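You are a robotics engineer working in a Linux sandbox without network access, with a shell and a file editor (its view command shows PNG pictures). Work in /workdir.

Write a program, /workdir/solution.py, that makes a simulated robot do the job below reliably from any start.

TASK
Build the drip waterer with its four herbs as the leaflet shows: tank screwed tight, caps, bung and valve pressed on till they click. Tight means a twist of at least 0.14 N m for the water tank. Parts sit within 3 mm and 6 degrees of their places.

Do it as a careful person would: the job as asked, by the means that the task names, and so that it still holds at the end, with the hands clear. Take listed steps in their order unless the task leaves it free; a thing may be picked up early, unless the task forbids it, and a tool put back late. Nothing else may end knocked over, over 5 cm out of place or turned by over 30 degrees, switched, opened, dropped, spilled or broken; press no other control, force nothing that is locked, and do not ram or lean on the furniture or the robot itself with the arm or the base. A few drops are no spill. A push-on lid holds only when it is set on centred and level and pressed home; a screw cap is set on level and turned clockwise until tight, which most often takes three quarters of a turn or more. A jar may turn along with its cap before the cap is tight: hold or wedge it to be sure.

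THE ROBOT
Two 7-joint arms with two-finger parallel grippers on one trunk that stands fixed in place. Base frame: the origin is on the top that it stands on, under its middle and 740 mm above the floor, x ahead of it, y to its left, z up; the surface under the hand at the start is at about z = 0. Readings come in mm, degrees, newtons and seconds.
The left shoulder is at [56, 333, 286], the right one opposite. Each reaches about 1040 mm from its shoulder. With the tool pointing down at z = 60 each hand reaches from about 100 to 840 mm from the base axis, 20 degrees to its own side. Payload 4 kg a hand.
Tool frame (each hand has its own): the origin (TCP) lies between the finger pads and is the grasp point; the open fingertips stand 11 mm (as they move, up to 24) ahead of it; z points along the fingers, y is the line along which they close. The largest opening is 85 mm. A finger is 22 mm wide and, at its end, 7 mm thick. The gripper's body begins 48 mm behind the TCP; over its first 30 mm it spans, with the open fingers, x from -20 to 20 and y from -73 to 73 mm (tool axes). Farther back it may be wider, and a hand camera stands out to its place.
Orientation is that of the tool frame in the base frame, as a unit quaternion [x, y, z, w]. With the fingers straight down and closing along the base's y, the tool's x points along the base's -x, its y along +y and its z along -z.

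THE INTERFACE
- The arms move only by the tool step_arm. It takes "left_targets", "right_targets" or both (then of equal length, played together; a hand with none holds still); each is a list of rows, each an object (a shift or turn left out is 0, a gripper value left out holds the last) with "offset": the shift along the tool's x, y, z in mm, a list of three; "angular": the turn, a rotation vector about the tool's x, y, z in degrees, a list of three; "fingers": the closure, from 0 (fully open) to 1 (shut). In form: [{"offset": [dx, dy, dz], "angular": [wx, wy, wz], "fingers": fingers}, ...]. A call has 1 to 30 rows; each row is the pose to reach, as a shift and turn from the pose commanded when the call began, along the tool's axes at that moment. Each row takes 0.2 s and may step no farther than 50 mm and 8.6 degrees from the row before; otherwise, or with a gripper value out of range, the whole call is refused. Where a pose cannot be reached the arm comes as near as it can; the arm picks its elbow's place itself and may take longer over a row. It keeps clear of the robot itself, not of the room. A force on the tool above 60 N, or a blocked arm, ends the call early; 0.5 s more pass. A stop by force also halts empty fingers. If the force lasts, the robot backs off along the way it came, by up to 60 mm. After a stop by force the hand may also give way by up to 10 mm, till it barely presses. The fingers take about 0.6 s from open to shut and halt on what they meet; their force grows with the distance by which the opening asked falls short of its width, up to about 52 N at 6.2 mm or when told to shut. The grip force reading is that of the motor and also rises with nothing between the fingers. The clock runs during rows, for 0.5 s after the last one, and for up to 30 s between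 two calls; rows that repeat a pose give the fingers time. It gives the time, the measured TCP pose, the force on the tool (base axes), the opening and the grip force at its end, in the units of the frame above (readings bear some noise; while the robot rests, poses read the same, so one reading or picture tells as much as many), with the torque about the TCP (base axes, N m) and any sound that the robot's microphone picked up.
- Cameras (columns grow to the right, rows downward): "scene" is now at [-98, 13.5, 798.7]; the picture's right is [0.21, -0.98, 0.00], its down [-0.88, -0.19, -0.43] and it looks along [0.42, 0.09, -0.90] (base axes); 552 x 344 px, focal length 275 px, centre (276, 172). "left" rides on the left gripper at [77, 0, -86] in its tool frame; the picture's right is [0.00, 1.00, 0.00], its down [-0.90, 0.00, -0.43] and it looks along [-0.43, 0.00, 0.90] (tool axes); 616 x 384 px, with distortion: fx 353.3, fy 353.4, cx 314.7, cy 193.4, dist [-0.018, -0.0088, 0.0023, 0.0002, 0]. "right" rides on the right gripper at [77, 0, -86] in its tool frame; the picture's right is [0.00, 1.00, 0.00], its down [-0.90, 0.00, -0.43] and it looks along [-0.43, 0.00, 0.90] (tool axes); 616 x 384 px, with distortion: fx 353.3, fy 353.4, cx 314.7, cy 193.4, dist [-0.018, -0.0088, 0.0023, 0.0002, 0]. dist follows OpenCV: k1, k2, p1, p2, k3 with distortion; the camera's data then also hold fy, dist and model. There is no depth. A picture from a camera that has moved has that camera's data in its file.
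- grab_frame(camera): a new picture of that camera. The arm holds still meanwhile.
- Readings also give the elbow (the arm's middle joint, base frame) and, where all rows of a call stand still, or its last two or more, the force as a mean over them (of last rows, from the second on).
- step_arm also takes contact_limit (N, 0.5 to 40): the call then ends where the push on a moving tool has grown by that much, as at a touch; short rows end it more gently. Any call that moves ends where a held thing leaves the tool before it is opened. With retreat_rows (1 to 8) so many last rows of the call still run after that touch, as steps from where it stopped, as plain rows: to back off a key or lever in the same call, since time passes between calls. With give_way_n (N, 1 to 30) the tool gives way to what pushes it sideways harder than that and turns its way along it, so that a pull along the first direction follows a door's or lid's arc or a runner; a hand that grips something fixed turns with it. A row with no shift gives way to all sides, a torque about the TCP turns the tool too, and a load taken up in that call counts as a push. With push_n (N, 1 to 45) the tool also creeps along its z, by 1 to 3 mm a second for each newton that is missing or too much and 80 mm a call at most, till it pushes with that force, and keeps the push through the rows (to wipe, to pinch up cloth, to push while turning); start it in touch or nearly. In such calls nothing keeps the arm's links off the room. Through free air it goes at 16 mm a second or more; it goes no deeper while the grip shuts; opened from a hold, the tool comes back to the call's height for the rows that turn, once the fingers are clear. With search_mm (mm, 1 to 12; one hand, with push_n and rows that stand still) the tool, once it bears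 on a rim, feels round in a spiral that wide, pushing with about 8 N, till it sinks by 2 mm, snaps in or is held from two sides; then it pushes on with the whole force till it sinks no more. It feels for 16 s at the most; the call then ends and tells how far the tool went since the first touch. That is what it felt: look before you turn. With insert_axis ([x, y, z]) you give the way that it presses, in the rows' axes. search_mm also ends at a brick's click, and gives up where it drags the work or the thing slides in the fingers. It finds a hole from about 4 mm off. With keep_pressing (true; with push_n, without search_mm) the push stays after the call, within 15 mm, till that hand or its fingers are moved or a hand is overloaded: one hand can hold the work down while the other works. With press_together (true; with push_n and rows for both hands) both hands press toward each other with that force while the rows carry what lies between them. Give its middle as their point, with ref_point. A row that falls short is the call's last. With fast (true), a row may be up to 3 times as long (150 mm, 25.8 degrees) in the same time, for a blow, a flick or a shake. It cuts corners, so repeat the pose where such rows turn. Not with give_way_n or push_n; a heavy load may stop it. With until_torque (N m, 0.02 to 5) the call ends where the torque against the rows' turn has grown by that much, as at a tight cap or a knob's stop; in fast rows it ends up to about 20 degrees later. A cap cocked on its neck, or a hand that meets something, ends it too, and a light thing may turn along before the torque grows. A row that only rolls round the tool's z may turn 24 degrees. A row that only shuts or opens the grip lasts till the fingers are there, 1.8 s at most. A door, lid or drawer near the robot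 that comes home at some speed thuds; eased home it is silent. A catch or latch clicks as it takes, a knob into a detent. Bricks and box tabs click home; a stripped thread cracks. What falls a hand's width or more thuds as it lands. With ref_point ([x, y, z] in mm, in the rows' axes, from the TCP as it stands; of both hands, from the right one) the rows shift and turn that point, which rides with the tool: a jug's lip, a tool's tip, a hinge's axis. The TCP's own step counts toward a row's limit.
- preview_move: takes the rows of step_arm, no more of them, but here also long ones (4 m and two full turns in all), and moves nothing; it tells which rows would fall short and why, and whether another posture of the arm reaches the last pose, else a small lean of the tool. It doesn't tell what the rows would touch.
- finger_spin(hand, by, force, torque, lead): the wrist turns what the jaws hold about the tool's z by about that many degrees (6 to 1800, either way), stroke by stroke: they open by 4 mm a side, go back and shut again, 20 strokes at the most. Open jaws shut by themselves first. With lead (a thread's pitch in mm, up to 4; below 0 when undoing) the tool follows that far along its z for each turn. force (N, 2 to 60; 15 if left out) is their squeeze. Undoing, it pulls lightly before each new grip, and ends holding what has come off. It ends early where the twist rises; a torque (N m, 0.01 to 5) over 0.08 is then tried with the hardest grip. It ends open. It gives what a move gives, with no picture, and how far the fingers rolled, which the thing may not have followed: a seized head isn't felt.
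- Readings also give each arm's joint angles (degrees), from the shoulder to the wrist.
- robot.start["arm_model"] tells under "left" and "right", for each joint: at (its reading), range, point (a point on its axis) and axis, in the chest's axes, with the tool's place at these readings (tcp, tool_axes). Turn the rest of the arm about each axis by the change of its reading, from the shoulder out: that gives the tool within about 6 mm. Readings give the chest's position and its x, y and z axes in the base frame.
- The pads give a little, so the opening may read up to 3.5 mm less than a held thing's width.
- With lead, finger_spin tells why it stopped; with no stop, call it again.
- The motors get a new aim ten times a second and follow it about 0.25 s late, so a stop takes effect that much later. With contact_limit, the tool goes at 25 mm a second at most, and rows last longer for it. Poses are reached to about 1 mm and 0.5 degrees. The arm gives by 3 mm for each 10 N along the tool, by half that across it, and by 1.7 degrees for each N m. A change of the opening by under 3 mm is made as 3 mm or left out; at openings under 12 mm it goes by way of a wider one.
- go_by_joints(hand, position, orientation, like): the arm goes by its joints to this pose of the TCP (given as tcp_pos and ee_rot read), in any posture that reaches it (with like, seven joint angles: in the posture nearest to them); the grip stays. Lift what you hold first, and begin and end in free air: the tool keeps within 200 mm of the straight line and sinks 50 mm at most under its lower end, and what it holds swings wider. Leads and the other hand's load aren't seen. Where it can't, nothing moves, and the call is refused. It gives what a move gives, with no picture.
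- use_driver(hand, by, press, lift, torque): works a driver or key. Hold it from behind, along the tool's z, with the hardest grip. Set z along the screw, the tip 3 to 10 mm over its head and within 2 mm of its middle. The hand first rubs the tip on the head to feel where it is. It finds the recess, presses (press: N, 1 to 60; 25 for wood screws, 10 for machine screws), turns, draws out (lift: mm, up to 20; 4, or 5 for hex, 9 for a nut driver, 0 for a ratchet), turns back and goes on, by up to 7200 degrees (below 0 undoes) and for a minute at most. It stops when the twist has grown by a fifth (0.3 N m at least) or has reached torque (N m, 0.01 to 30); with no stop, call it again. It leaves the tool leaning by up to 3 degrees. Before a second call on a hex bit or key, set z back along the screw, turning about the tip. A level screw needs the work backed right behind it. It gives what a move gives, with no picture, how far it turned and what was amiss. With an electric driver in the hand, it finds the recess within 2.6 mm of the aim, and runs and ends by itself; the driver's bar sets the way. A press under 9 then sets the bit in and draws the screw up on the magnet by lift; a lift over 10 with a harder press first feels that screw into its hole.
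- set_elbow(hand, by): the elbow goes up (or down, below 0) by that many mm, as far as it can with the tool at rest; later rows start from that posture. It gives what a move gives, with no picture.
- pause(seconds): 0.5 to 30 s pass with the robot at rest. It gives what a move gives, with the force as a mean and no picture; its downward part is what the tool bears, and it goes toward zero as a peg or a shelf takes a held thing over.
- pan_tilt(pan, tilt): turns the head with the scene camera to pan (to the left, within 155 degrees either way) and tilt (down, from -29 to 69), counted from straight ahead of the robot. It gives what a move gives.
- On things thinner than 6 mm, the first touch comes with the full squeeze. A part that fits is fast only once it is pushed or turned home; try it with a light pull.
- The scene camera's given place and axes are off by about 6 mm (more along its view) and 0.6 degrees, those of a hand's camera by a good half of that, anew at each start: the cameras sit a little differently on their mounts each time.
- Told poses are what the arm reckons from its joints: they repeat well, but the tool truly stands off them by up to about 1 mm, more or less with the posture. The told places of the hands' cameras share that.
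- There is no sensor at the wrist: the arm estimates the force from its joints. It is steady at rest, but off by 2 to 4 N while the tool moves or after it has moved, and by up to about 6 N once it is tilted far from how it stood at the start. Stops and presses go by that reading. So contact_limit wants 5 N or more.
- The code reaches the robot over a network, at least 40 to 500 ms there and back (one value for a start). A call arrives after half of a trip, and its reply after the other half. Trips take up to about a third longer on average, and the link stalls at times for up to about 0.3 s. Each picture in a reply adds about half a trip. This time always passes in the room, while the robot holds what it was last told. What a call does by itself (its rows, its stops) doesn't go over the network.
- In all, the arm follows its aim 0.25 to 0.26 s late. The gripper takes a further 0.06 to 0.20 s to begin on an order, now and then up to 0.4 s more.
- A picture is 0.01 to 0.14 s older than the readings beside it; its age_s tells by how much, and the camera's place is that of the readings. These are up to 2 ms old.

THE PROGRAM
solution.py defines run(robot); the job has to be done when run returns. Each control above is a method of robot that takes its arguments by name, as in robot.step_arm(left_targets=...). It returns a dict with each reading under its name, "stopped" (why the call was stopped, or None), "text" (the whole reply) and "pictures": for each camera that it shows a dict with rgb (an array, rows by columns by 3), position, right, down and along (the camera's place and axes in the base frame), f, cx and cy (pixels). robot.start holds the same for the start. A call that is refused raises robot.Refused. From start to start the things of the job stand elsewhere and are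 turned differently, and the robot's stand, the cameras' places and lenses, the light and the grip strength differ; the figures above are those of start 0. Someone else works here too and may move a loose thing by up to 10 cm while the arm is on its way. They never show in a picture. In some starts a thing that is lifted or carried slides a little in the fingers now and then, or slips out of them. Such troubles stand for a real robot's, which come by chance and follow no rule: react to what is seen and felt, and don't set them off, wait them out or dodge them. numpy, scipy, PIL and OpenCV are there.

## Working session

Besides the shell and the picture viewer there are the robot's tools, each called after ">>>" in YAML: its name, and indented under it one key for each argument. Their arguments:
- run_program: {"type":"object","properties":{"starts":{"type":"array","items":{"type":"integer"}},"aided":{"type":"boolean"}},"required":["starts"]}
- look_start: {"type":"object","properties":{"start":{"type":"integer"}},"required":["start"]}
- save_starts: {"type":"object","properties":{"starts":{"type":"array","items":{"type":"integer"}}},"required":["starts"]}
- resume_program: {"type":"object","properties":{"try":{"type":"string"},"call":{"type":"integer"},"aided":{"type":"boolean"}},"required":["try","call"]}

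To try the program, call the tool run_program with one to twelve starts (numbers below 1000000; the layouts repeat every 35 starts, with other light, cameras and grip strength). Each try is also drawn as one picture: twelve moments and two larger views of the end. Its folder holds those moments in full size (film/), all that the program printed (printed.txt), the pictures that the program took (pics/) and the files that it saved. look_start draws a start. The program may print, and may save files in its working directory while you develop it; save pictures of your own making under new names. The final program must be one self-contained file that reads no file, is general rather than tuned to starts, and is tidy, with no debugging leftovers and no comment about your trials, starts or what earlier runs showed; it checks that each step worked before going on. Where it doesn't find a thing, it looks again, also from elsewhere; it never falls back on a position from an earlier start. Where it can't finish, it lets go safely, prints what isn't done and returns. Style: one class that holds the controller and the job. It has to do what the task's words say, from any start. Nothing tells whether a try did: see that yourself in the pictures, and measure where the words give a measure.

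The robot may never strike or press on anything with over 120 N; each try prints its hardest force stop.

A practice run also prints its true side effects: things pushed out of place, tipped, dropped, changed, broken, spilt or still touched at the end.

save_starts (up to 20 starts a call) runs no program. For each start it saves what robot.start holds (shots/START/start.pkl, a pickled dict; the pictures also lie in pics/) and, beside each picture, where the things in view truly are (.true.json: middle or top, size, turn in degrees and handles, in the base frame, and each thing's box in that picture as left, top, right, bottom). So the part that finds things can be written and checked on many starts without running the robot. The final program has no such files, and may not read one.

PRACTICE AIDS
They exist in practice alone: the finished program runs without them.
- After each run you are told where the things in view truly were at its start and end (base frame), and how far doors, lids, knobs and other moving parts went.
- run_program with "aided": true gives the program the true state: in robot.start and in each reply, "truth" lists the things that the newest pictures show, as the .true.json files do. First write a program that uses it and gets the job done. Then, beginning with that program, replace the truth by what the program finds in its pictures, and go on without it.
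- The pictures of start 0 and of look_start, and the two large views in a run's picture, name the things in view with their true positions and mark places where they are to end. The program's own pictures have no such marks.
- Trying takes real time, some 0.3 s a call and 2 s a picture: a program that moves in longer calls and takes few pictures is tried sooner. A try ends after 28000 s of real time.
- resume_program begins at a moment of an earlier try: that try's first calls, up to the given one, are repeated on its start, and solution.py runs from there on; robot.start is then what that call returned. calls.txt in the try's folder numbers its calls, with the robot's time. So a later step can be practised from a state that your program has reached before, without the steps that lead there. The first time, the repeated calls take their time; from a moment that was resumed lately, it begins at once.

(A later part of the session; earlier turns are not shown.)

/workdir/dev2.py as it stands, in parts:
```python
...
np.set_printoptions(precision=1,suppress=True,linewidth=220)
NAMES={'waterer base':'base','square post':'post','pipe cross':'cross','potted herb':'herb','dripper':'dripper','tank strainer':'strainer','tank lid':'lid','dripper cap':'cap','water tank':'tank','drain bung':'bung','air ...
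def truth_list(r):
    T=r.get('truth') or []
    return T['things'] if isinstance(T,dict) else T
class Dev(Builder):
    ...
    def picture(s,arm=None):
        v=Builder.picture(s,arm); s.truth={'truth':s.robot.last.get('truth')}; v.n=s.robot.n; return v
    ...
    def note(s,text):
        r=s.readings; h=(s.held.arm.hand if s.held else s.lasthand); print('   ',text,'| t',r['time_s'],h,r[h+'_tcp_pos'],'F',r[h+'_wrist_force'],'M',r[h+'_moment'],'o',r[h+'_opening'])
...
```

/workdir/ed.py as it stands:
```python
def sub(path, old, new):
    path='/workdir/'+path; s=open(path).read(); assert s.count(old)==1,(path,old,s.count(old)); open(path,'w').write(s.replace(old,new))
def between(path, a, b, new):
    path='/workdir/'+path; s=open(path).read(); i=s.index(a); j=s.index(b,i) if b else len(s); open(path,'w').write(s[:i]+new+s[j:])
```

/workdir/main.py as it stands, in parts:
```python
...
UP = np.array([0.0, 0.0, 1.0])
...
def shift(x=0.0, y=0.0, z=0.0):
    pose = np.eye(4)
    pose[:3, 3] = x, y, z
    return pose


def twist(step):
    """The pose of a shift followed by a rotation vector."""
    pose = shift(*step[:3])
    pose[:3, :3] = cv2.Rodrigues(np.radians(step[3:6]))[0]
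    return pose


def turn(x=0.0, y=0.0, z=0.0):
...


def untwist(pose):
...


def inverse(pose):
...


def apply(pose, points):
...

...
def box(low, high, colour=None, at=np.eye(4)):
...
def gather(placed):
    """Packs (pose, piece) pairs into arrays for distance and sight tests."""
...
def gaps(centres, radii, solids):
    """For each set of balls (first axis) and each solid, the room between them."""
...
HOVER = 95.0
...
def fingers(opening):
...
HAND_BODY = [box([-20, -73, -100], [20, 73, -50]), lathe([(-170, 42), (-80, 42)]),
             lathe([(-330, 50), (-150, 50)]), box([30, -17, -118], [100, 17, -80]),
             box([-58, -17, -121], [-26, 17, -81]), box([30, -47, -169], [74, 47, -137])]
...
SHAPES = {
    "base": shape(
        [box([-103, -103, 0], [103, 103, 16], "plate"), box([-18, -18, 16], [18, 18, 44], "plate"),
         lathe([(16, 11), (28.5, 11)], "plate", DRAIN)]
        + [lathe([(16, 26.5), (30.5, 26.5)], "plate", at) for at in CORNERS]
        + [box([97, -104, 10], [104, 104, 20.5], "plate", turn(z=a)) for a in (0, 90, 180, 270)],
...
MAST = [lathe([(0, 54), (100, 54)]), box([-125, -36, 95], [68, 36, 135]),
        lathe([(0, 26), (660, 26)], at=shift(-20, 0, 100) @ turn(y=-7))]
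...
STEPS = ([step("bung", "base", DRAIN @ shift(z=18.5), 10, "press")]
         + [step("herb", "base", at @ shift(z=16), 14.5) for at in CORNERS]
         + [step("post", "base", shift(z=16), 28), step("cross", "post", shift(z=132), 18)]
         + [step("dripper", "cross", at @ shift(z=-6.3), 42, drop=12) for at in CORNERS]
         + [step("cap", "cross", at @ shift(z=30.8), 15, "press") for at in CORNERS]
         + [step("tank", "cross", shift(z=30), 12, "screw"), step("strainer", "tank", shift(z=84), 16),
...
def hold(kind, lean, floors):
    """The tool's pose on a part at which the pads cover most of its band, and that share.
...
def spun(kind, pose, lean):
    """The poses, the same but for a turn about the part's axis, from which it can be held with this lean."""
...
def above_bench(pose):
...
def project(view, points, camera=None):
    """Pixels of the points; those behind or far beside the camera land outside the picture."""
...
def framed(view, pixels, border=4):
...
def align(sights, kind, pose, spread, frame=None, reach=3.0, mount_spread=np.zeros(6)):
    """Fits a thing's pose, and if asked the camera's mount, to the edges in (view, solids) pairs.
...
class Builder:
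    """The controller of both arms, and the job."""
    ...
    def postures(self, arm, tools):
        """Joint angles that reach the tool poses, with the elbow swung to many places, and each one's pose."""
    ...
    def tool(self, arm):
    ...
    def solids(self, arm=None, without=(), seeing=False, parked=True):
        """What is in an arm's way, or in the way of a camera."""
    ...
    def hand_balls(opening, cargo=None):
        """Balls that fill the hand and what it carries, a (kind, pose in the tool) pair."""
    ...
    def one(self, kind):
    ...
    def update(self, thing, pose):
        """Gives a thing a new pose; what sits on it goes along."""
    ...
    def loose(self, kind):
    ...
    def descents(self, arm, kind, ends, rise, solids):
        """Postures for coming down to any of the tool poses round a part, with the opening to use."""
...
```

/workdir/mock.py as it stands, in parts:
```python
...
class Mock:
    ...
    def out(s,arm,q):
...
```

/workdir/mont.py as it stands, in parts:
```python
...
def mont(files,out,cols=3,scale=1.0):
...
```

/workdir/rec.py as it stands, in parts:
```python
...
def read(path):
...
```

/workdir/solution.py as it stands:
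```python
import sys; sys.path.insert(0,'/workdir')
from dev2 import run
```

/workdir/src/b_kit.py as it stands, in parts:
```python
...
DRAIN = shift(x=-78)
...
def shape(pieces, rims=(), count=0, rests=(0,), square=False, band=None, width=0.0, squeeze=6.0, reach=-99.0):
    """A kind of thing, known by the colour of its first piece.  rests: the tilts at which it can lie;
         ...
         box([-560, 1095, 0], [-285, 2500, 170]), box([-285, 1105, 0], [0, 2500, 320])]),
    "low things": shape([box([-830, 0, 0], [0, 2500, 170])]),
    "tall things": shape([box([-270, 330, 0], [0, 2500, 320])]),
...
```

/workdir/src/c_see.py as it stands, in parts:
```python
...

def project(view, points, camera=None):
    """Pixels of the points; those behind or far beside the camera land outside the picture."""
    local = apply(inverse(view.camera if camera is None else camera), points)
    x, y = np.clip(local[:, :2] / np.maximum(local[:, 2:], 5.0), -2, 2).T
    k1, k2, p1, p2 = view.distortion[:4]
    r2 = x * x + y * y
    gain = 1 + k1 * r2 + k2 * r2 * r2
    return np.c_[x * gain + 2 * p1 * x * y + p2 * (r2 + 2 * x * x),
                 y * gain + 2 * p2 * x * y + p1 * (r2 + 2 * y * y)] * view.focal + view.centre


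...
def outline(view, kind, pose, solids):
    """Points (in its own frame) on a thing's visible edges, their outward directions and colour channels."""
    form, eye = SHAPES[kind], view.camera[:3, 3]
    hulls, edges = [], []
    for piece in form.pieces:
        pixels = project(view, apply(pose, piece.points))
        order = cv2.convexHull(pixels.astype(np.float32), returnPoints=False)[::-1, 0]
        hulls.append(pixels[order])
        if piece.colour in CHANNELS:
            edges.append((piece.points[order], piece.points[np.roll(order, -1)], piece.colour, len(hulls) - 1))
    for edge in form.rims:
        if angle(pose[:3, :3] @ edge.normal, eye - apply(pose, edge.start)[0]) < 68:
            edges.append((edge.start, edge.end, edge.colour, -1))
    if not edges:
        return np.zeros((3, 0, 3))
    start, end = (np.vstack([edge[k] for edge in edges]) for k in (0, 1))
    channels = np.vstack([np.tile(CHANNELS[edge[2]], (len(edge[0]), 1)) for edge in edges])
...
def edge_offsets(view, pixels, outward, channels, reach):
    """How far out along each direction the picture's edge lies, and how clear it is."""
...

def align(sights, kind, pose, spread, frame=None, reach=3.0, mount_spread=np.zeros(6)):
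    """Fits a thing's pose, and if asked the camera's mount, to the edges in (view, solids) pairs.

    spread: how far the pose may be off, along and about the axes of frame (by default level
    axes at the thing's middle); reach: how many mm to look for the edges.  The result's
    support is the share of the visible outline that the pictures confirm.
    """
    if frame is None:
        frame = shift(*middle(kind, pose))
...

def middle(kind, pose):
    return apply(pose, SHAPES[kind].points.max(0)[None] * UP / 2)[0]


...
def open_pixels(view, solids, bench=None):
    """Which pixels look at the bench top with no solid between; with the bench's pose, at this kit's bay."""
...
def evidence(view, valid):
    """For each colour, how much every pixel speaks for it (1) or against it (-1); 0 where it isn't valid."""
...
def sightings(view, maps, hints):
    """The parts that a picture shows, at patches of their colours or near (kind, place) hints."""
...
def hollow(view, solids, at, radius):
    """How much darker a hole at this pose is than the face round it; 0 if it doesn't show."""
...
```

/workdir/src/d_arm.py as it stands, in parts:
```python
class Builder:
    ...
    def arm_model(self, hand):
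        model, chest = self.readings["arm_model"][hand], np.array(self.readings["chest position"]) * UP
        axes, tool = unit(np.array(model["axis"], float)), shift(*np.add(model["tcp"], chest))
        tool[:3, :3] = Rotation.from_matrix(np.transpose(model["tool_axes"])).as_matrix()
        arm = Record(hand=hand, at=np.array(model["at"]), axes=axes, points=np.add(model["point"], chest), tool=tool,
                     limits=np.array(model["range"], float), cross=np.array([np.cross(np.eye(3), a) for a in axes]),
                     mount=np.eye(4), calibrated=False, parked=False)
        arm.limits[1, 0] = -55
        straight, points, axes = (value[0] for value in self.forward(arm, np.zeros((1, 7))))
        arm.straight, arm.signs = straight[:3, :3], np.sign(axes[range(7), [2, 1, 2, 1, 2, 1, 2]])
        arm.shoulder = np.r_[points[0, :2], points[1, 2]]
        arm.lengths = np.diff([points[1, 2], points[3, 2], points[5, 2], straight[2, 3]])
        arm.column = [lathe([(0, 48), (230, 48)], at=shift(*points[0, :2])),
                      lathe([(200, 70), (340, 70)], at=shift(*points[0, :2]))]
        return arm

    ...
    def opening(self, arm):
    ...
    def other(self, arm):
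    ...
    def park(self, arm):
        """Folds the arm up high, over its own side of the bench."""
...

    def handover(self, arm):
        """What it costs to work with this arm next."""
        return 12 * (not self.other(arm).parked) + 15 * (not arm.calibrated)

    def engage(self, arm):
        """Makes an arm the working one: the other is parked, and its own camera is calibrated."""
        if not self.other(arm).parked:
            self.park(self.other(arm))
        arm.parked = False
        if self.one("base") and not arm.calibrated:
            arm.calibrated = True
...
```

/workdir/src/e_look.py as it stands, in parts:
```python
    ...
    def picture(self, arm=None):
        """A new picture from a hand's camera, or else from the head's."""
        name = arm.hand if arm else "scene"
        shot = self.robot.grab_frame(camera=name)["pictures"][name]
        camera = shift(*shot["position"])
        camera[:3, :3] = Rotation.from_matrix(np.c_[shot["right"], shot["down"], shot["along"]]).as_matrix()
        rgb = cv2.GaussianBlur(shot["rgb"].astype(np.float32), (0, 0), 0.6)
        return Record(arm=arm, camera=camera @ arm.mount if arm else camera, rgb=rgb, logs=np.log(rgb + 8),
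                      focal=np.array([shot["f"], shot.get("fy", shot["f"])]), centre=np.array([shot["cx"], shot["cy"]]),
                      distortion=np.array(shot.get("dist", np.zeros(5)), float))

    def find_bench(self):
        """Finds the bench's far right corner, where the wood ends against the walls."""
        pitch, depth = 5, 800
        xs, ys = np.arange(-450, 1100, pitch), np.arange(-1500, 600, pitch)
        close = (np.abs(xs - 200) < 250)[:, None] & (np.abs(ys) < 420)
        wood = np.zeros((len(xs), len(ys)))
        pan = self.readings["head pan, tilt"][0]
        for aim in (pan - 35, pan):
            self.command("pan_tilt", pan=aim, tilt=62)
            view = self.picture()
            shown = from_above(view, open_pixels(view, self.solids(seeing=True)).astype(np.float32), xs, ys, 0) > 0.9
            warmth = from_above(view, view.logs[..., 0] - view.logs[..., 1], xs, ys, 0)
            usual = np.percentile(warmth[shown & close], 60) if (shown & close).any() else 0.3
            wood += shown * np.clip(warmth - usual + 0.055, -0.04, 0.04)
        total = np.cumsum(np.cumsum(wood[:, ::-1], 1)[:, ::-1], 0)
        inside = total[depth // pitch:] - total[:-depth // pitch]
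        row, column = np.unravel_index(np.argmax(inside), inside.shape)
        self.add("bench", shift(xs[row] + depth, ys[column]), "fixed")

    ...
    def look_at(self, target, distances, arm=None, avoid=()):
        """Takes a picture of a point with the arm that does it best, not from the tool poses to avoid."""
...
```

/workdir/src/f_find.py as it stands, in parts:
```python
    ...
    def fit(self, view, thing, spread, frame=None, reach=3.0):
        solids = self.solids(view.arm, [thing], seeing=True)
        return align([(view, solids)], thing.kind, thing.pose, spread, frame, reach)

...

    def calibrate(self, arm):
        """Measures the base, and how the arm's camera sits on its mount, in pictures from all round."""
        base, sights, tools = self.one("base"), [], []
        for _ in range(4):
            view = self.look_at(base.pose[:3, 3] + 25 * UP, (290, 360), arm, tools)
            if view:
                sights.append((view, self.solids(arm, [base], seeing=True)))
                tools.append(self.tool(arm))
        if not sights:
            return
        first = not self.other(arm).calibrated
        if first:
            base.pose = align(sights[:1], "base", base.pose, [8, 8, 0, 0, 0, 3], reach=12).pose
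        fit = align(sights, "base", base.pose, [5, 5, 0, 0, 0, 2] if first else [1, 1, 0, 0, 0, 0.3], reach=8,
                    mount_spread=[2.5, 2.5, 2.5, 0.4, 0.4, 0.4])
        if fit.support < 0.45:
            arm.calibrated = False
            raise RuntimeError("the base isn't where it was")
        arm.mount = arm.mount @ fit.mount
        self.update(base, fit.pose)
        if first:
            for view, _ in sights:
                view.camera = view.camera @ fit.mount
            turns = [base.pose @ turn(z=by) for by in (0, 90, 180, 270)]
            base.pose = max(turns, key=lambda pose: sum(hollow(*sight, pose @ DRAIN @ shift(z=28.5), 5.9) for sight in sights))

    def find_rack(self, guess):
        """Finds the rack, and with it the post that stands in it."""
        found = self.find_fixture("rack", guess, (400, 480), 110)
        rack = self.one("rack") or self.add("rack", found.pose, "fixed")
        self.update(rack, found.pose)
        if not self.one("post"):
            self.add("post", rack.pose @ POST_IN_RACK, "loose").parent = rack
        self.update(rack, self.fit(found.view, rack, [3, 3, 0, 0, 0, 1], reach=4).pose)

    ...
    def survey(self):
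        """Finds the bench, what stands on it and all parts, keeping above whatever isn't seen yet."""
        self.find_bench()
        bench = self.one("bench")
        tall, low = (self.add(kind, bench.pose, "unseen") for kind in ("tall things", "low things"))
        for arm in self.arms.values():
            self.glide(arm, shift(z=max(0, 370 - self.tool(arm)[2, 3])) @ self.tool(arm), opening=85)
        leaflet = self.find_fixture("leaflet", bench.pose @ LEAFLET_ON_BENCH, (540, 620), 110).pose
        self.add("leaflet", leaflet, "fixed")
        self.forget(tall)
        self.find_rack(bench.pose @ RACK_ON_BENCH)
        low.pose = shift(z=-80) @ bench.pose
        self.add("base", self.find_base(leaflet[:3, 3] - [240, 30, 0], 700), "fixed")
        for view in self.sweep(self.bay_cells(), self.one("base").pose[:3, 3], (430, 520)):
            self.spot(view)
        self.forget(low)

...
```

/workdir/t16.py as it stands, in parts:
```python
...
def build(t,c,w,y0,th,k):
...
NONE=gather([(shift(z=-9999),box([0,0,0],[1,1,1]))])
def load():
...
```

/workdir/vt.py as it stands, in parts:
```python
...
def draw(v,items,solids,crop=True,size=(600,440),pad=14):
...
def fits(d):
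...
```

```bash
cd /workdir; cat > t19.py <<'EOF'
from t16 import *
SHAPES['hand']=build(10.7,3.2,10.7,42.5,6.8,0.87)
st,L=rec.read('runs/018_start0'); print({n:list(r.get('pictures',{})) for n,a,r in L if not isinstance(r,str)})
for d,h,V in load():
    if '018' not in d and '017' not in d: continue
    F=[align([(v,NONE)],'hand',v.tool,[3,3,3,0,0,0.3],v.tool,reach=7) for v in V]
    rel=np.array([untwist(inverse(f.pose)@v.told@inverse(CAMERA)) for f,v in zip(F,V) if f.support>0.75]); K=twist(np.median(rel,0))@CAMERA
    mount=inverse(CAMERA)@K
    E=[]
    for v in V:
        if len(v.base) and framed(v,project(v,v.base[None,:3,3]),50)[0] and v.told[2,3]<420:
            e=[]
            for cam in (v.told@mount, v.tool@K):
                v.camera=cam; f=align([(v,gather([(v.tool,p) for p in fingers(85)]))],'base',v.base,[3,3,3,0,0,1],reach=6); e.append(f.change[:3])
            E.append(np.r_[e[0],e[1]])
    E=np.array(E); print(d[5:],h,'finger repeat',rel.std(0)[:3],len(E),*(('mean',E.mean(0),'sd',E.std(0)) if len(E)>1 else ()))
EOF
OMP_NUM_THREADS=1 python3 t19.py
```

```text
{'pan_tilt': [], 'grab_frame': ['left'], 'step_arm': [], 'go_by_joints': []}
017_start0 left finger repeat [0. 0. 0.] 4 mean [ 0.  -0.8 -0.  -0.  -0.  -0.2] sd [0.4 0.4 0.5 0.6 0.5 0.6]
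017_start2 right finger repeat [0.  0.1 0. ] 4 mean [ 0.3  0.3 -0.1 -0.1  0.1  0.3] sd [0.8 1.2 0.1 0.8 1.1 0.2]
017_start5 right finger repeat [0.1 0.2 0.3] 4 mean [-0.5 -0.2 -0.1 -0.2  0.   0.1] sd [0.2 0.2 0.1 0.1 0.3 0.2]
018_start0 left finger repeat [0. 0. 0.] 3 mean [-0.3 -0.8  0.1 -0.4  0.2 -0.5] sd [0.3 0.9 0.3 0.5 0.8 0.2]
018_start0 right finger repeat [0. 0. 0.] 4 mean [ 0.5 -0.4 -0.3 -0.2  0.4 -0.1] sd [0.5 0.5 0.2 0.6 0.5 0.2]
018_start2 left finger repeat [0.1 0.  0. ] 4 mean [-0.3  0.4 -0.1 -0.7  0.6 -0.2] sd [0.9 1.  0.3 0.8 1.1 0.4]
018_start2 right finger repeat [0. 0. 0.] 4 mean [ 0.5  0.3 -0.1  0.2  0.2  0.3] sd [0.8 1.1 0.1 1.  1.3 0.2]
018_start5 left finger repeat [0. 0. 0.] 5 mean [-0.4 -0.1  0.   0.1 -0.2 -0.1] sd [0.7 0.6 0.4 0.9 0.7 0.6]
018_start5 right finger repeat [0. 0. 0.] 4 mean [-0.7 -0.2 -0.1 -0.   0.  -0. ] sd [0.1 0.  0.1 0.3 0.4 0.2]
```

```bash
cd /workdir; cat > st.py <<'EOF'
from vt import *
import dev2, time
from mock import Mock
def state(run,n):
    d,call=pickle.load(open(f'/workdir/runs/{run}/state{n}.pkl','rb')); b=Builder.__new__(Builder); vars(b).update(d); return b
EOF
cat > t20.py <<'EOF'
from st import *
r=[r for r in fits('runs/018_start2') if r.n==218 and r.kind=='cross'][0]
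print(r.tool.round(2), r.camera[:3,3]); cv2.imwrite('tmp/a.png',draw(r.view,[('cross',r.pose)],gather([(shift(z=-999),MAST[0])]),crop=False))
for run,n in (('018_start5',7),('018_start0',15)):
    b=state(run,n); st=STEPS[n]; goal=shift(z=st.drop)@b.one(st.parent).pose@st.seat; print(run,goal[:3,3])
    for th in b.loose(st.kind):
        print(' ',th.pose[:3,3],th.pose[:3,2])
        for a in b.arms.values():
            S=b.solids(a,[th],parked=False); out=[]
            for lean in range(-165,180,15):
                fr,to=spun(st.kind,th.pose,lean),spun(st.kind,goal,lean)
                if not len(fr) or not len(to): continue
                grip,share=hold(st.kind,lean,[above_bench(fr[0]),(UP,SHAPES[st.kind].reach)])
                p=b.descents(a,st.kind,fr@grip,HOVER,S); q=b.descents(a,st.kind,to@grip,45,S)
                out.append(f'{lean}:{share:.1f}/{len(p.cost) if p else 0}/{len(q.cost) if q else 0}')
            print('    ',a.hand,*out)
EOF
OMP_NUM_THREADS=1 python3 t20.py
```

```text
[[  0.5   0.3  -0.8 271.6]
 [  0.1  -1.   -0.2  -2.3]
 [ -0.9  -0.   -0.5 257. ]
 [  0.    0.    0.    1. ]] [384.   28.9 234.3]
018_start5 [ 250.3 -208.3  153.7]
  [ 212.1 -327.4    4.4] [0.3 0.9 0.1]
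     right -60:1.0/0/232 -45:0.8/0/173 -30:0.9/0/255 -15:1.0/0/420 15:1.0/0/423 30:0.9/0/261 45:0.8/0/184 60:1.0/0/101
     left -60:1.0/0/101 -45:0.8/0/128 -30:0.9/0/216 -15:1.0/0/286 15:1.0/0/286 30:0.9/0/202 45:0.8/0/126 60:1.0/0/144
  [ 219.5 -543.2    4.4] [ 0.2 -1.   0.1]
     right -60:1.0/0/232 -45:0.8/0/173 -30:0.9/0/255 -15:1.0/0/420 15:1.0/0/423 30:0.9/0/261 45:0.8/0/184 60:1.0/0/101
     left -60:1.0/0/101 -45:0.8/0/128 -30:0.9/0/216 -15:1.0/0/286 15:1.0/0/286 30:0.9/0/202 45:0.8/0/126 60:1.0/0/144
  [ 328.  -528.     4.4] [ 0.1 -1.   0.1]
     right -60:1.0/0/232 -45:0.8/0/173 -30:0.9/0/255 -15:1.0/0/420 15:1.0/0/423 30:0.9/0/261 45:0.8/0/184 60:1.0/0/101
     left -60:1.0/0/101 -45:0.8/0/128 -30:0.9/0/216 -15:1.0/0/286 15:1.0/0/286 30:0.9/0/202 45:0.8/0/126 60:1.0/0/144
  [ 520.5 -517.7    4.4] [-0.9 -0.4  0.1]
     right -60:1.0/0/232 -45:0.8/0/173 -30:0.9/0/255 -15:1.0/0/420 15:1.0/0/423 30:0.9/0/261 45:0.8/0/184 60:1.0/0/101
     left -60:1.0/0/101 -45:0.8/0/128 -30:0.9/0/216 -15:1.0/0/286 15:1.0/0/286 30:0.9/0/202 45:0.8/0/126 60:1.0/0/144
018_start0 [240.9 161.2 178. ]
  [424.6 350.6  29.5] [-1.   0.1  0. ]
     right -60:0.5/0/100 -45:0.5/0/124 -30:0.7/0/206 30:0.7/0/205 45:0.5/0/124 60:0.5/0/99
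     left -60:0.5/0/108 -45:0.5/0/163 -30:0.7/0/318 30:0.7/0/320 45:0.5/0/168 60:0.5/0/111
```

View /workdir/tmp/a.png

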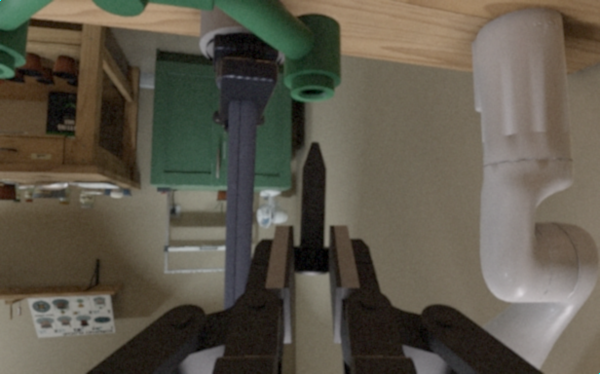

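```bash
cd /workdir; cat > t20.py <<'EOF'
from st import *
for run,n in (('018_start5',7),('018_start0',15)):
    b=state(run,n); st=STEPS[n]; th=b.loose(st.kind)[0]; a=b.arms['right']
    names=[t.kind for t in b.things if t is not th and t.state!='held' for p in SHAPES[t.kind].pieces]
    S=b.solids(a,[th],parked=False); names+=['robot']*99
    for lean in (-45,45,60):
        fr=spun(st.kind,th.pose,lean); grip,share=hold(st.kind,lean,[above_bench(fr[0]),(UP,SHAPES[st.kind].reach)]); ends=fr@grip
        for op in (SHAPES[st.kind].width+15,SHAPES[st.kind].width):
            c,r=b.hand_balls(op); g=gaps(apply(ends,c),r,S); print(lean,len(fr),ends[0,:3,3],ends[0,:3,2],[(names[k],round(float(g[0,k]),1)) for k in np.argsort(g[0])[:3]])
        print('   postures',len(b.postures(a,ends)[0]),len(b.postures(a,shift(z=95)@ends)[0]))
    print([(t.kind,t.state,t.pose[:3,3].round()) for t in b.things if t.kind in('bench','leaflet','rack')])
EOF
OMP_NUM_THREADS=1 python3 t20.py
```

```text
-45 1 [ 229.  -275.6   28.2] [-0.2 -0.6 -0.8] [('cross', -29.8), ('cross', -26.5), ('cross', -25.9)]
-45 1 [ 229.  -275.6   28.2] [-0.2 -0.6 -0.8] [('cross', -29.8), ('cross', -26.5), ('cross', -25.9)]
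   postures 23 19
45 1 [ 229.  -275.6   28.2] [-0.2 -0.6 -0.8] [('cross', -29.8), ('cross', -26.5), ('cross', -25.9)]
45 1 [ 229.  -275.6   28.2] [-0.2 -0.6 -0.8] [('cross', -29.8), ('cross', -26.5), ('cross', -25.9)]
   postures 23 19
60 1 [ 228.  -278.5   29. ] [-0.1 -0.4 -0.9] [('cross', -29.2), ('cross', -24.4), ('herb', -19.0)]
60 1 [ 228.  -278.5   29. ] [-0.1 -0.4 -0.9] [('cross', -29.2), ('cross', -24.4), ('herb', -19.0)]
   postures 25 29
[('bench', 'fixed', array([ 730., -720.,    0.])), ('leaflet', 'fixed', array([ 524., -124.,   -0.])), ('rack', 'fixed', array([ 438., -405.,    0.]))]
-45 1 [350.  358.4  33.5] [ 0.7 -0.1 -0.7] [('robot', -14.7), ('robot', 7.3), ('bench', 18.8)]
-45 1 [350.  358.4  33.5] [ 0.7 -0.1 -0.7] [('robot', -14.7), ('robot', 7.3), ('bench', 15.8)]
   postures 20 20
45 1 [350.  358.4  33.5] [ 0.7 -0.1 -0.7] [('robot', -14.7), ('robot', 7.3), ('bench', 18.8)]
45 1 [350.  358.4  33.5] [ 0.7 -0.1 -0.7] [('robot', -14.7), ('robot', 7.3), ('bench', 15.8)]
   postures 20 20
60 1 [350.  358.4  33.5] [ 0.5 -0.1 -0.9] [('bench', 18.5), ('robot', 36.8), ('base', 47.5)]
60 1 [350.  358.4  33.5] [ 0.5 -0.1 -0.9] [('bench', 14.9), ('robot', 36.8), ('base', 51.5)]
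   postures 21 21
[('bench', 'fixed', array([ 730., -430.,    0.])), ('leaflet', 'fixed', array([526., 119.,  -0.])), ('rack', 'fixed', array([ 431., -105.,   -0.]))]
```

```bash
cd /workdir; cat > exp5.py <<'EOF'
import dev2
from dev2 import *
def show(s,tag):
    s.picture(s.held.arm if s.held else s.arms[s.lasthand]); s.note(tag)
    print('       ',[(NAMES[t['name']],t['centre'],t['tilt']) for t in truth_list(s.truth) if t['name'] in NAMES and (t['centre'][2]>85 or t['name']=='waterer base')])
def push(s,force,**k):
    if force==15:
        show(s,'before')
        for f in (4,8): Builder.push(s,f); show(s,f'pushed {f}')
    r=Builder.push(s,force,**k); show(s,f'pushed {force}'); return {'text':r['text'].replace('snap','click')}
Dev.push=push; Dev.learn_grip=lambda s,v:None; Dev.measure_held=lambda s,v:None
def run(robot): dev2.run(robot,('018_start0',11),13)
EOF
printf "import sys; sys.path.insert(0,'/workdir')\nfrom exp5 import run\n" > solution.py; sed -n '311,314p' runs/018_start0/calls.txt | cut -c1-150
```

```text
311 646.9 s grab_frame
312 651.0 s go_by_joints
313 657.2 s go_by_joints
314 658.7 s step_arm
```

>>> resume_program:
  try: "018_start0"
  call: 312
  aided: true

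```text
start 0: the program ran to its end; ended at 752 s after 54 calls; force stops 0; side effects: none; picture: runs/019_start0/film.png
truly, at the start (base frame, mm): waterer base middle [243.0, 163.0, 22.0], turned -98.0 degrees; square post middle [462.0, -155.0, 79.0], turned -90.0 degrees; pipe cross middle [167.0, 487.0, 21.0], turned 109.0 degrees; potted herb middle [117.0, -36.0, 42.0], turned -41.0 degrees; dripper middle [312.0, -156.0, 6.0], turned 143.0 degrees; potted herb middle [65.0, -156.0, 42.0], turned -113.0 degrees; dripper middle [468.0, -231.0, 6.0], turned 121.0 degrees; potted herb middle [324.0, -9.0, 42.0], turned -53.0 degrees; dripper middle [219.0, -79.0, 6.0], turned 105.0 degrees; potted herb middle [353.0, -325.0, 42.0], turned -171.0 degrees; dripper middle [262.0, -277.0, 6.0], turned -58.0 degrees; tank strainer middle [533.0, 544.0, 16.0], turned 127.0 degrees; tank lid middle [574.0, 410.0, 15.0], turned 69.0 degrees; dripper cap middle [217.0, -212.0, 10.0], turned -57.0 degrees; dripper cap middle [442.0, 28.0, 10.0], turned 162.0 degrees; dripper cap middle [414.0, 219.0, 10.0], turned -141.0 degrees
truly, at the end (base frame, mm): waterer base middle [243.0, 163.0, 22.0], turned -98.0 degrees; square post middle [243.0, 163.0, 91.0], turned -9.0 degrees; pipe cross middle [243.0, 163.0, 169.0], turned 170.0 degrees; potted herb middle [292.0, 98.0, 58.0], turned -94.0 degrees; dripper middle [310.0, 209.0, 168.0], turned -101.0 degrees; potted herb middle [193.0, 229.0, 58.0], turned 177.0 degrees; dripper middle [176.0, 116.0, 168.0], turned 175.0 degrees; potted herb middle [309.0, 213.0, 58.0], turned -31.0 degrees; potted herb middle [178.0, 112.0, 58.0], turned -44.0 degrees; dripper middle [197.0, 230.0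, 168.0], turned -103.0 degrees; tank strainer middle [533.0, 544.0, 16.0], turned 127.0 degrees; tank lid middle [574.0, 410.0, 15.0], turned 69.0 degrees; dripper cap middle [310.0, 209.0, 189.0], turned 50.0 degrees; dripper cap middle [442.0, 28.0, 10.0], turned 162.0 degrees; dripper cap middle [414.0, 219.0, 10.0], turned -141.0 degrees; dripper cap middle [290.0, 95.0, 189.0], turned -72.0 degrees
ok 12  t 751.3 cpu 8
```

```bash
cd /workdir; grep -v 'confirm\|stopped' runs/019_start0/log.txt | cut -c1-260 | sed "s/('dripper', \[[0-9., ]*\], [0-9]*), //g; s/\.0//g; s/ | t [0-9.]* left//"; python3 - <<'EOF'
from vt import *
st,L=rec.read('runs/019_start0')
P=[r['pictures']['left']['rgb'][...,::-1] for n,a,r in L if n=='grab_frame']
mont([(255*(cv2.resize(p[:,100:520],None,fx=.76,fy=.76)/255.)**.7).astype('uint8') for p in P[2:10]+P[-7:]],'tmp/a.png',5)
EOF
```

```text
== 11 cap call 312 t 646.7 cpu 0
  [323] locate cross sup 0.83 n 65 ch [ 1.2 -1.4  0.   0.   0.   0.1] at [243.1 160.7 169. ] err [ 0.1 -2.3  0. ] (172, 0)
    left -0.3 [310, 209.7, 204.6] F [1.3, 1.1, 1.9] M [-0.12, 09, -03] o 24.5
    before [310, 209.7, 204.6] F [1.3, 1.1, 1.9] M [-0.12, 09, -03] o 24.5
        [('base', [243, 163, 22], 0), ('post', [243, 162, 91], 0), ('cross', [244, 163, 170], 4), ('dripper', [196, 229, 1
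    pushed 4 [310.3, 209.7, 203.3] F [2, 2, 3.1] M [-0.11, 0, -06] o 24.5
        [('base', [243, 163, 22], 0), ('post', [243, 162, 91], 1), ('cross', [244, 162, 170], 5), ('dripper', [196, 229, 1
    pushed 8 [311.4, 209.9, 200.5] F [3.4, 3.2, 6] M [04, 02, -01] o 24.5
        [('base', [243, 163, 22], 0), ('post', [243, 162, 91], 0), ('cross', [244, 163, 170], 7), ('dripper', [197, 230, 1
    pushed 15 [313.7, 209.9, 195.2] F [5.9, 5.2, 12.7] M [0.15, 0, -04] o 24.5
        [('base', [243, 163, 22], 0), ('post', [243, 162, 91], 1), ('cross', [245, 162, 170], 9), ('dripper', [197, 229, 1
    pressed 15, left -9.7 [313.7, 209.9, 195.2] F [5.9, 5.2, 12.7] M [0.15, 0, -04] o 24.5
    pushed 30 [317.4, 211.2, 188.7] F [8.8, 9.6, 25.6] M [-04, 0.18, 07] o 24.5
        [('base', [243, 163, 22], 0), ('post', [244, 162, 91], 1), ('cross', [248, 164, 170], 12), ('dripper', [201, 231.
    pressed 30, left -16.2 [317.4, 211.2, 188.7] F [8.8, 9.6, 25.6] M [-04, 0.18, 07] o 24.5
    pushed 45 [320, 212.9, 180.9] F [12.9, 17, 40.6] M [0.39, 0.31, 02] o 24.5
        [('base', [243, 163, 22], 0), ('post', [245, 163, 91], 2), ('cross', [251, 165, 171], 16), ('dripper', [204, 232.
    pressed 45, left -24 [320, 212.9, 180.9] F [12.9, 17, 40.6] M [0.39, 0.31, 02] o 24.5
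  [339] install cap sup 10 n 52 ch [-1.4  0.1 -2.6  0.1  0.3  0. ] at [307.7 209.5 186.2] err [-0.3 -3.5 -2.8] (52, 0)
== 12 cap call 339 t 704.3 cpu 5
  [352] locate cross sup 0.81 n 63 ch [-0.9  1.3  0.   0.   0.   0.6] at [242.1 162.  169. ] err [-0.9 -1.   0. ] (172, 0)
    left -1.1 [291.8, 96.7, 204.9] F [0.8, -0.2, 0] M [-06, 0.18, 05] o 24.8
    before [291.8, 96.7, 204.9] F [0.8, -0.2, 0] M [-06, 0.18, 05] o 24.8
        [('base', [243, 163, 22], 0), ('post', [243, 163, 91], 0), ('cross', [243, 163, 169], 2), ('dripper', [195, 229, 1
    pushed 4 [292.1, 95.8, 201.2] F [1.6, -0.9, 3.2] M [-0.11, 0, 0.1] o 24.8
        [('base', [243, 163, 22], 0), ('post', [243, 163, 91], 0), ('cross', [243, 162, 170], 5), ('dripper', [194, 227, 1
    pushed 8 [292.9, 94.4, 197.7] F [2.3, -2.9, 6.1] M [-0.14, 0.1, 06] o 24.8
        [('base', [243, 163, 22], 0), ('post', [243, 163, 91], 1), ('cross', [244, 161, 170], 7), ('dripper', [195, 225, 1
    pushed 15 [295.5, 92.1, 193.8] F [2.4, -5.7, 12.5] M [01, 03, 09] o 24.8
        [('base', [243, 163, 22], 0), ('post', [243, 162, 91], 1), ('cross', [246, 158, 170], 10), ('dripper', [196, 222.
    pressed 15, left -12.2 [295.5, 92.1, 193.8] F [2.4, -5.7, 12.5] M [01, 03, 09] o 24.8
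   [362] heard: snap
    pushed 30 [298.5, 89.1, 185.4] F [6.6, -8.5, 25.1] M [-05, 0.19, 04] o 24.5
        [('base', [243, 163, 22], 0), ('post', [244, 160, 91], 3), ('cross', [248, 155, 170], 14), ('dripper', [200, 218.
    pressed 30, left -20.6 [298.5, 89.1, 185.4] F [6.6, -8.5, 25.1] M [-05, 0.19, 04] o 24.5
  [366] install cap sup 10 n 52 ch [-3.9 -2.1 -1.6  0.6 -0.2  0. ] at [287.7  94.4 187.2] err [ -22.3 -114.6   -1.8] (50, 0)
```

View /workdir/tmp/a.png

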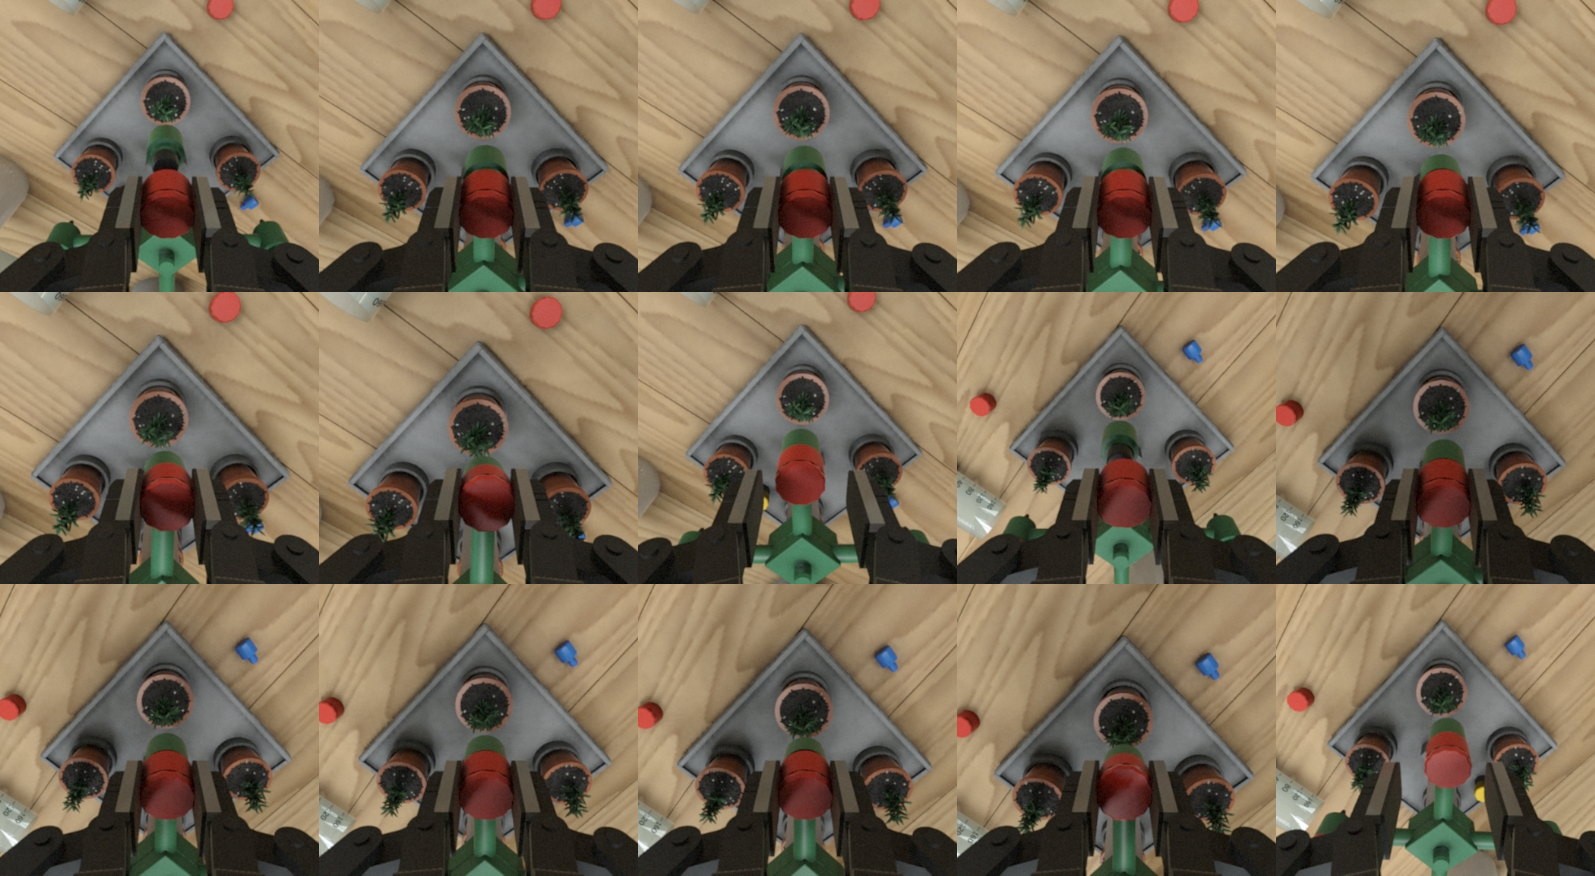

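```bash
cd /workdir; python3 - <<'EOF'
from vt import *
import dev2
for d in ('runs/019_start0','runs/018_start0'):
    st,L=rec.read(d)
    for i,(n,a,r) in enumerate(L):
        if not isinstance(r,str) and 'heard' in r['text']: print(d,i+1,n,a.get('push_n'),[l for l in r['text'].split('\n') if 'heard' in l],[k for k in r if 'hear' in k or 'sound' in k],r.get('heard'))
st,L=rec.read('runs/019_start0')
for i,(n,a,r) in enumerate(L):
    if n=='grab_frame':
        T=dev2.truth_list(r); print(i+313,[(t['centre'],t['tilt'],t['foot_top_z']) for t in T if t['name'] in('dripper cap',) and t['centre'][2]>100],[(t['centre'],t['tilt']) for t in T if t['name']=='pipe cross'])
print(T[0]); print(L[12][2]['text'])
EOF
```

```text
runs/019_start0 50 step_arm 30 ['heard: snap'] ['heard'] snap
runs/018_start0 112 step_arm 45 ['heard: snap'] ['heard'] snap
runs/018_start0 329 step_arm None ['heard: thud'] ['heard'] thud
runs/018_start0 348 step_arm 45 ['heard: snap'] ['heard'] snap
runs/018_start0 369 step_arm None ['heard: thud'] ['heard'] thud
runs/018_start0 387 step_arm 30 ['heard: snap'] ['heard'] snap
316 [] [([243.0, 163.0, 169.0], 0)]
320 [] [([243.0, 163.0, 169.0], 0)]
323 [([307.0, 210.0, 223.0], 0, [213.0, 234.0])] [([243.0, 163.0, 169.0], 0)]
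326 [([309.0, 209.0, 188.0], 0, [178.0, 198.0])] [([244.0, 163.0, 170.0], 4)]
328 [([309.0, 209.0, 187.0], 0, [177.0, 197.0])] [([244.0, 162.0, 170.0], 5)]
330 [([311.0, 209.0, 184.0], 0, [174.0, 194.0])] [([244.0, 163.0, 170.0], 7)]
332 [([313.0, 209.0, 179.0], 0, [169.0, 189.0])] [([245.0, 162.0, 170.0], 9)]
334 [([317.0, 211.0, 173.0], 9, [161.0, 185.0])] [([248.0, 164.0, 170.0], 12)]
336 [([320.0, 213.0, 167.0], 15, [153.0, 181.0])] [([251.0, 165.0, 171.0], 16)]
339 [([308.0, 213.0, 189.0], 0, [179.0, 199.0])] [([243.0, 163.0, 169.0], 0)]
344 [([308.0, 213.0, 189.0], 0, [179.0, 199.0])] [([243.0, 163.0, 169.0], 0)]
348 [([308.0, 213.0, 189.0], 0, [179.0, 199.0])] [([243.0, 163.0, 169.0], 0)]
352 [([308.0, 213.0, 189.0], 0, [179.0, 199.0])] [([243.0, 163.0, 169.0], 0)]
355 [([310.0, 211.0, 188.0], 2, [177.0, 198.0])] [([243.0, 163.0, 169.0], 2)]
357 [([310.0, 210.0, 190.0], 5, [179.0, 201.0])] [([243.0, 162.0, 170.0], 5)]
359 [([311.0, 208.0, 190.0], 7, [178.0, 202.0])] [([244.0, 161.0, 170.0], 7)]
361 [([313.0, 205.0, 190.0], 10, [177.0, 202.0])] [([246.0, 158.0, 170.0], 10)]
363 [([316.0, 201.0, 190.0], 14, [176.0, 203.0])] [([248.0, 155.0, 170.0], 14)]
366 [([310.0, 209.0, 189.0], 0, [179.0, 199.0])] [([243.0, 163.0, 169.0], 0)]
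{'name': 'waterer base', 'centre': [243.0, 163.0, 22.0], 'size': [210.0, 210.0, 44.0], 'yaw': -98.0, 'tilt': 0, 'foot_top_z': [0.0, 44.0]}
time_s: 689.1
left_tcp_pos: [310.0, 209.7, 204.6]
left_ee_rot: [0.949, 0.314, -0.001, -0.002]
left_wrist_force: [1.3, 1.1, 1.9]
left_moment: [-0.12, 0.09, -0.03]
left_opening: 24.5
left_grip_force: 51.5
left_joint angles: [21.3, 4.1, -4.4, 123.4, 0.4, 52.7, -62.5]
left_elbow: [90.0, 324.0, 706.0]
right_tcp_pos: [357.3, -288.4, 515.9]
right_ee_rot: [0.964, 0.065, 0.257, -0.019]
right_wrist_force: [1.0, -0.1, -0.7]
right_moment: [0.17, 0.27, -0.01]
right_opening: 29.2
right_grip_force: 0.1
right_joint angles: [-22.2, -21.9, -13.3, 91.0, -13.3, 81.4, 14.9]
right_elbow: [-89.0, -275.0, 676.0]
left joints allow a turn about the tool's z of: [240.0, -110.0]
chest position: [-0.1, -0.1, 285.8]
chest axes: [[1.0, 0.0, 0.0], [0.0, 1.0, 0.0], [0.0, 0.0, 1.0]]
head pan, tilt: [12.3, 62.0]
```

```bash
cd /workdir; python3 - <<'EOF'
from ed import *
# --- finger calibration
sub('src/b_kit.py','''    "low things":''','''    "open hand": shape(
        [Record(**{**vars(box([-11, side * 42.5, -27], [11, side * 49.3, 11], "black")), "points": np.array(
            [[x * mirror, side * y, z] for x, z in ((10.7, -27), (10.7, 7.5), (9.3, 9.9), (0, 10.7))
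             for mirror in (1, -1) for y in (42.5, 49.3)])}) for side in (1, -1)]
        + [box([-wide, side * near, -60], [wide, side * far, front]) for side in (1, -1)
           for wide, near, far, front in ((8, 49, 58, 4), (19, 37, 73, -24))]),
    "low things":''')
between('src/c_see.py','def align(','def middle(','''def align(view, solids, kind, pose, spread, frame=None, reach=3.0):
    """Fits a thing's pose to the edges in a picture.

    spread: how far the pose may be off, along and about the axes of frame (by default level
    axes at the thing's middle); reach: how many mm to look for the edges.  The result's
    support is the share of the visible outline that the picture confirms.
    """
    if frame is None:
        frame = shift(*middle(kind, pose))
    spread, change, local = np.array(spread, float), np.zeros(6), inverse(frame) @ pose
    free = np.flatnonzero(spread)
    reach = max(2.5, reach * view.focal[0] / np.linalg.norm(frame[:3, 3] - view.camera[:3, 3]))
    for span in np.r_[np.geomspace(reach, 2, 2 + int(np.log2(reach))), 1.5]:
        points, outward, channels = outline(view, kind, frame @ twist(change) @ local, solids)
        if not len(points):
            return Record(pose=pose, change=change, count=0, support=0.0)
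        pixels, *moved = (project(view, apply(frame @ twist(change + nudge) @ local, points))
                          for nudge in np.r_[np.zeros((1, 6)), 0.01 * np.eye(6)[free]])
        slopes = ((moved - pixels) * outward).sum(2).T / 0.01
        errors, clear = edge_offsets(view, pixels, outward, channels, span)
        left = errors
        for scale in np.array([4, 2, 1, 1]) * max(0.6, span / 5):
            weights = clear / (1 + (left / scale) ** 2) * min(1, 50 / len(errors)) / 0.4 ** 2
            normal = slopes.T @ (slopes * weights[:, None]) + np.diag(spread[free] ** -2)
            step = np.linalg.solve(normal, slopes.T @ (errors * weights) - change[free] / spread[free] ** 2)
            left = errors - slopes @ step
        change[free] += step
    return Record(pose=frame @ twist(change) @ local, change=change, count=len(left),
                  support=((np.abs(left) < 1.2) & (clear > 0.4)).sum() / max(len(left), 12))


''')
sub('src/c_see.py','''def project(view, points, camera=None):''','''def project(view, points):''')
sub('src/c_see.py','''view.camera if camera is None else camera''','''view.camera''')
sub('src/c_see.py','''    for piece in form.pieces:
        pixels = project(view, apply(pose, piece.points))
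        order''','''    for piece in form.pieces:
        if apply(inverse(view.camera) @ pose, piece.points)[:, 2].min() < 15:
            continue
        pixels = project(view, apply(pose, piece.points))
        order''')
sub('src/d_arm.py','mount=np.eye(4), calibrated=False, parked=False)','mount=None, trust=0.0, parked=False)')
between('src/d_arm.py','    def handover(',None,'''    def handover(self, arm):
        """What it costs to work with this arm next."""
        return 12 * (not self.other(arm).parked)

    def engage(self, arm):
        """Makes an arm the working one, with the other parked."""
        if not self.other(arm).parked:
            self.park(self.other(arm))
        arm.parked = False
''')
between('src/e_look.py','        return Record(arm=arm, camera=','    def find_bench(','''        view = Record(arm=arm, camera=camera, rgb=rgb, logs=np.log(rgb + 8),
                      focal=np.array([shot["f"], shot.get("fy", shot["f"])]), centre=np.array([shot["cx"], shot["cy"]]),
                      distortion=np.array(shot.get("dist", np.zeros(5)), float))
        if arm:
            self.calibrate(view)
        return view

    def calibrate(self, view):
        """Corrects a hand camera's place by where the open fingers show in its pictures."""
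        arm, tool = view.arm, self.tool(view.arm)
        if arm.mount is None:
            arm.mount = inverse(tool) @ view.camera
        if arm.trust < 0.93 and self.opening(arm) > 84.5:
            fit = align(view, gather([(np.eye(4), MAST[0])]), "open hand", tool, [3, 3, 3, 0, 0, 0.3], tool, reach=7)
            if fit.support > max(0.6, arm.trust):
                arm.mount, arm.trust = inverse(fit.pose) @ view.camera, fit.support
        view.camera = tool @ arm.mount

''')
sub('src/f_find.py','''        solids = self.solids(view.arm, [thing], seeing=True)
        return align([(view, solids)], thing.kind''','''        return align(view, self.solids(view.arm, [thing], seeing=True), thing.kind''')
between('src/f_find.py','    def calibrate(','    def find_rack(','''    def measure_base(self):
        """Measures the base from close by, and tells its sides apart by the drain hole."""
        base, tools, holes = self.one("base"), [], np.zeros(4)
        for _ in range(4):
            view = self.look_at(base.pose[:3, 3] + 25 * UP, (280, 340), avoid=tools)
            if view:
                tools.append(self.tool(view.arm))
                fit = self.fit(view, base, [8, 8, 0, 0, 0, 3], reach=12)
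                if fit.support > 0.45:
                    base.pose, solids = fit.pose, self.solids(view.arm, [base], seeing=True)
                    turns = [base.pose @ turn(z=by) for by in (0, 90, 180, 270)]
                    holes += [hollow(view, solids, pose @ DRAIN @ shift(z=28.5), 5.9) for pose in turns]
                    if np.diff(np.sort(holes))[-1] > 0.25:
                        base.pose = turns[np.argmax(holes)]
                        return
        raise RuntimeError("the base's drain wasn't found")

''')
sub('src/f_find.py','''700), "fixed")
''','''700), "fixed")
        self.measure_base()
''')
EOF
python3 build.py; cat > data.py <<'EOF'
"""dev: close-up samples of each kind, with finger-calibrated cameras"""
from vt import *
import glob, dev2
from mock import Mock
def pictures(d):
    st,L=rec.read(d); m=Mock(0); m.start=st; b=Builder(m); out=[]
    for rnd in (0,1):
        b.readings=dict(st)
        for n,(name,a,r) in enumerate(L):
            if isinstance(r,str): continue
            if name!='grab_frame': b.readings.update(r); continue
            if a['camera']=='scene' or (rnd==0 and b.arms[a['camera']].trust>0.93): continue
            m.grab_frame=lambda camera:r; arm=b.arms[a['camera']]; v=b.picture(arm)
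            if rnd: v.tool=b.tool(arm); v.opening=b.opening(arm); v.n=n+1; v.truth=dev2.truth_list(r); v.arm=None; v.hand=arm.hand; v.run=d; v.trust=arm.trust; out.append(v)
    return out
def hs(v): return gather([(v.tool,p) for p in fingers(v.opening)+HAND_BODY[:1]])
if __name__=='__main__':
    D={}
    for d in sorted(glob.glob('runs/01[3458]_*')):
        for v in pictures(d):
            if v.camera[2,3]>290 or v.camera[2,2]>-0.6: continue
            maps=evidence(v,open_pixels(v,hs(v)))
            for f in sightings(v,maps,[]):
                c=middle(f.kind,f.pose); dist=np.linalg.norm(c-v.camera[:3,3])
                if f.shown>0.75 and f.quality>0.55 and dist<270 and (np.linalg.norm(c-v.tool[:3,3])>45 or v.opening>SHAPES[f.kind].width+5):
                    g=align(v,hs(v),f.kind,f.pose,[3,3,0,0,0,4],reach=4)
                    if g.support>0.55: D.setdefault(f.kind,[]).append((v,g.pose))
        print(d,{k:len(x) for k,x in D.items()})
    pickle.dump(D,open('tmp/bench.pkl','wb'))
EOF
OMP_NUM_THREADS=1 python3 data.py | tail -1; ls -la tmp/bench.pkl
```

```text
runs/018_start5 {'cap': 57, 'bung': 13, 'herb': 24, 'dripper': 49, 'valve': 12, 'cross': 10, 'lid': 7, 'tank': 4, 'strainer': 3}
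-rw-r--r-- 1 agent agent 579369988 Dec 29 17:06 tmp/bench.pkl
```

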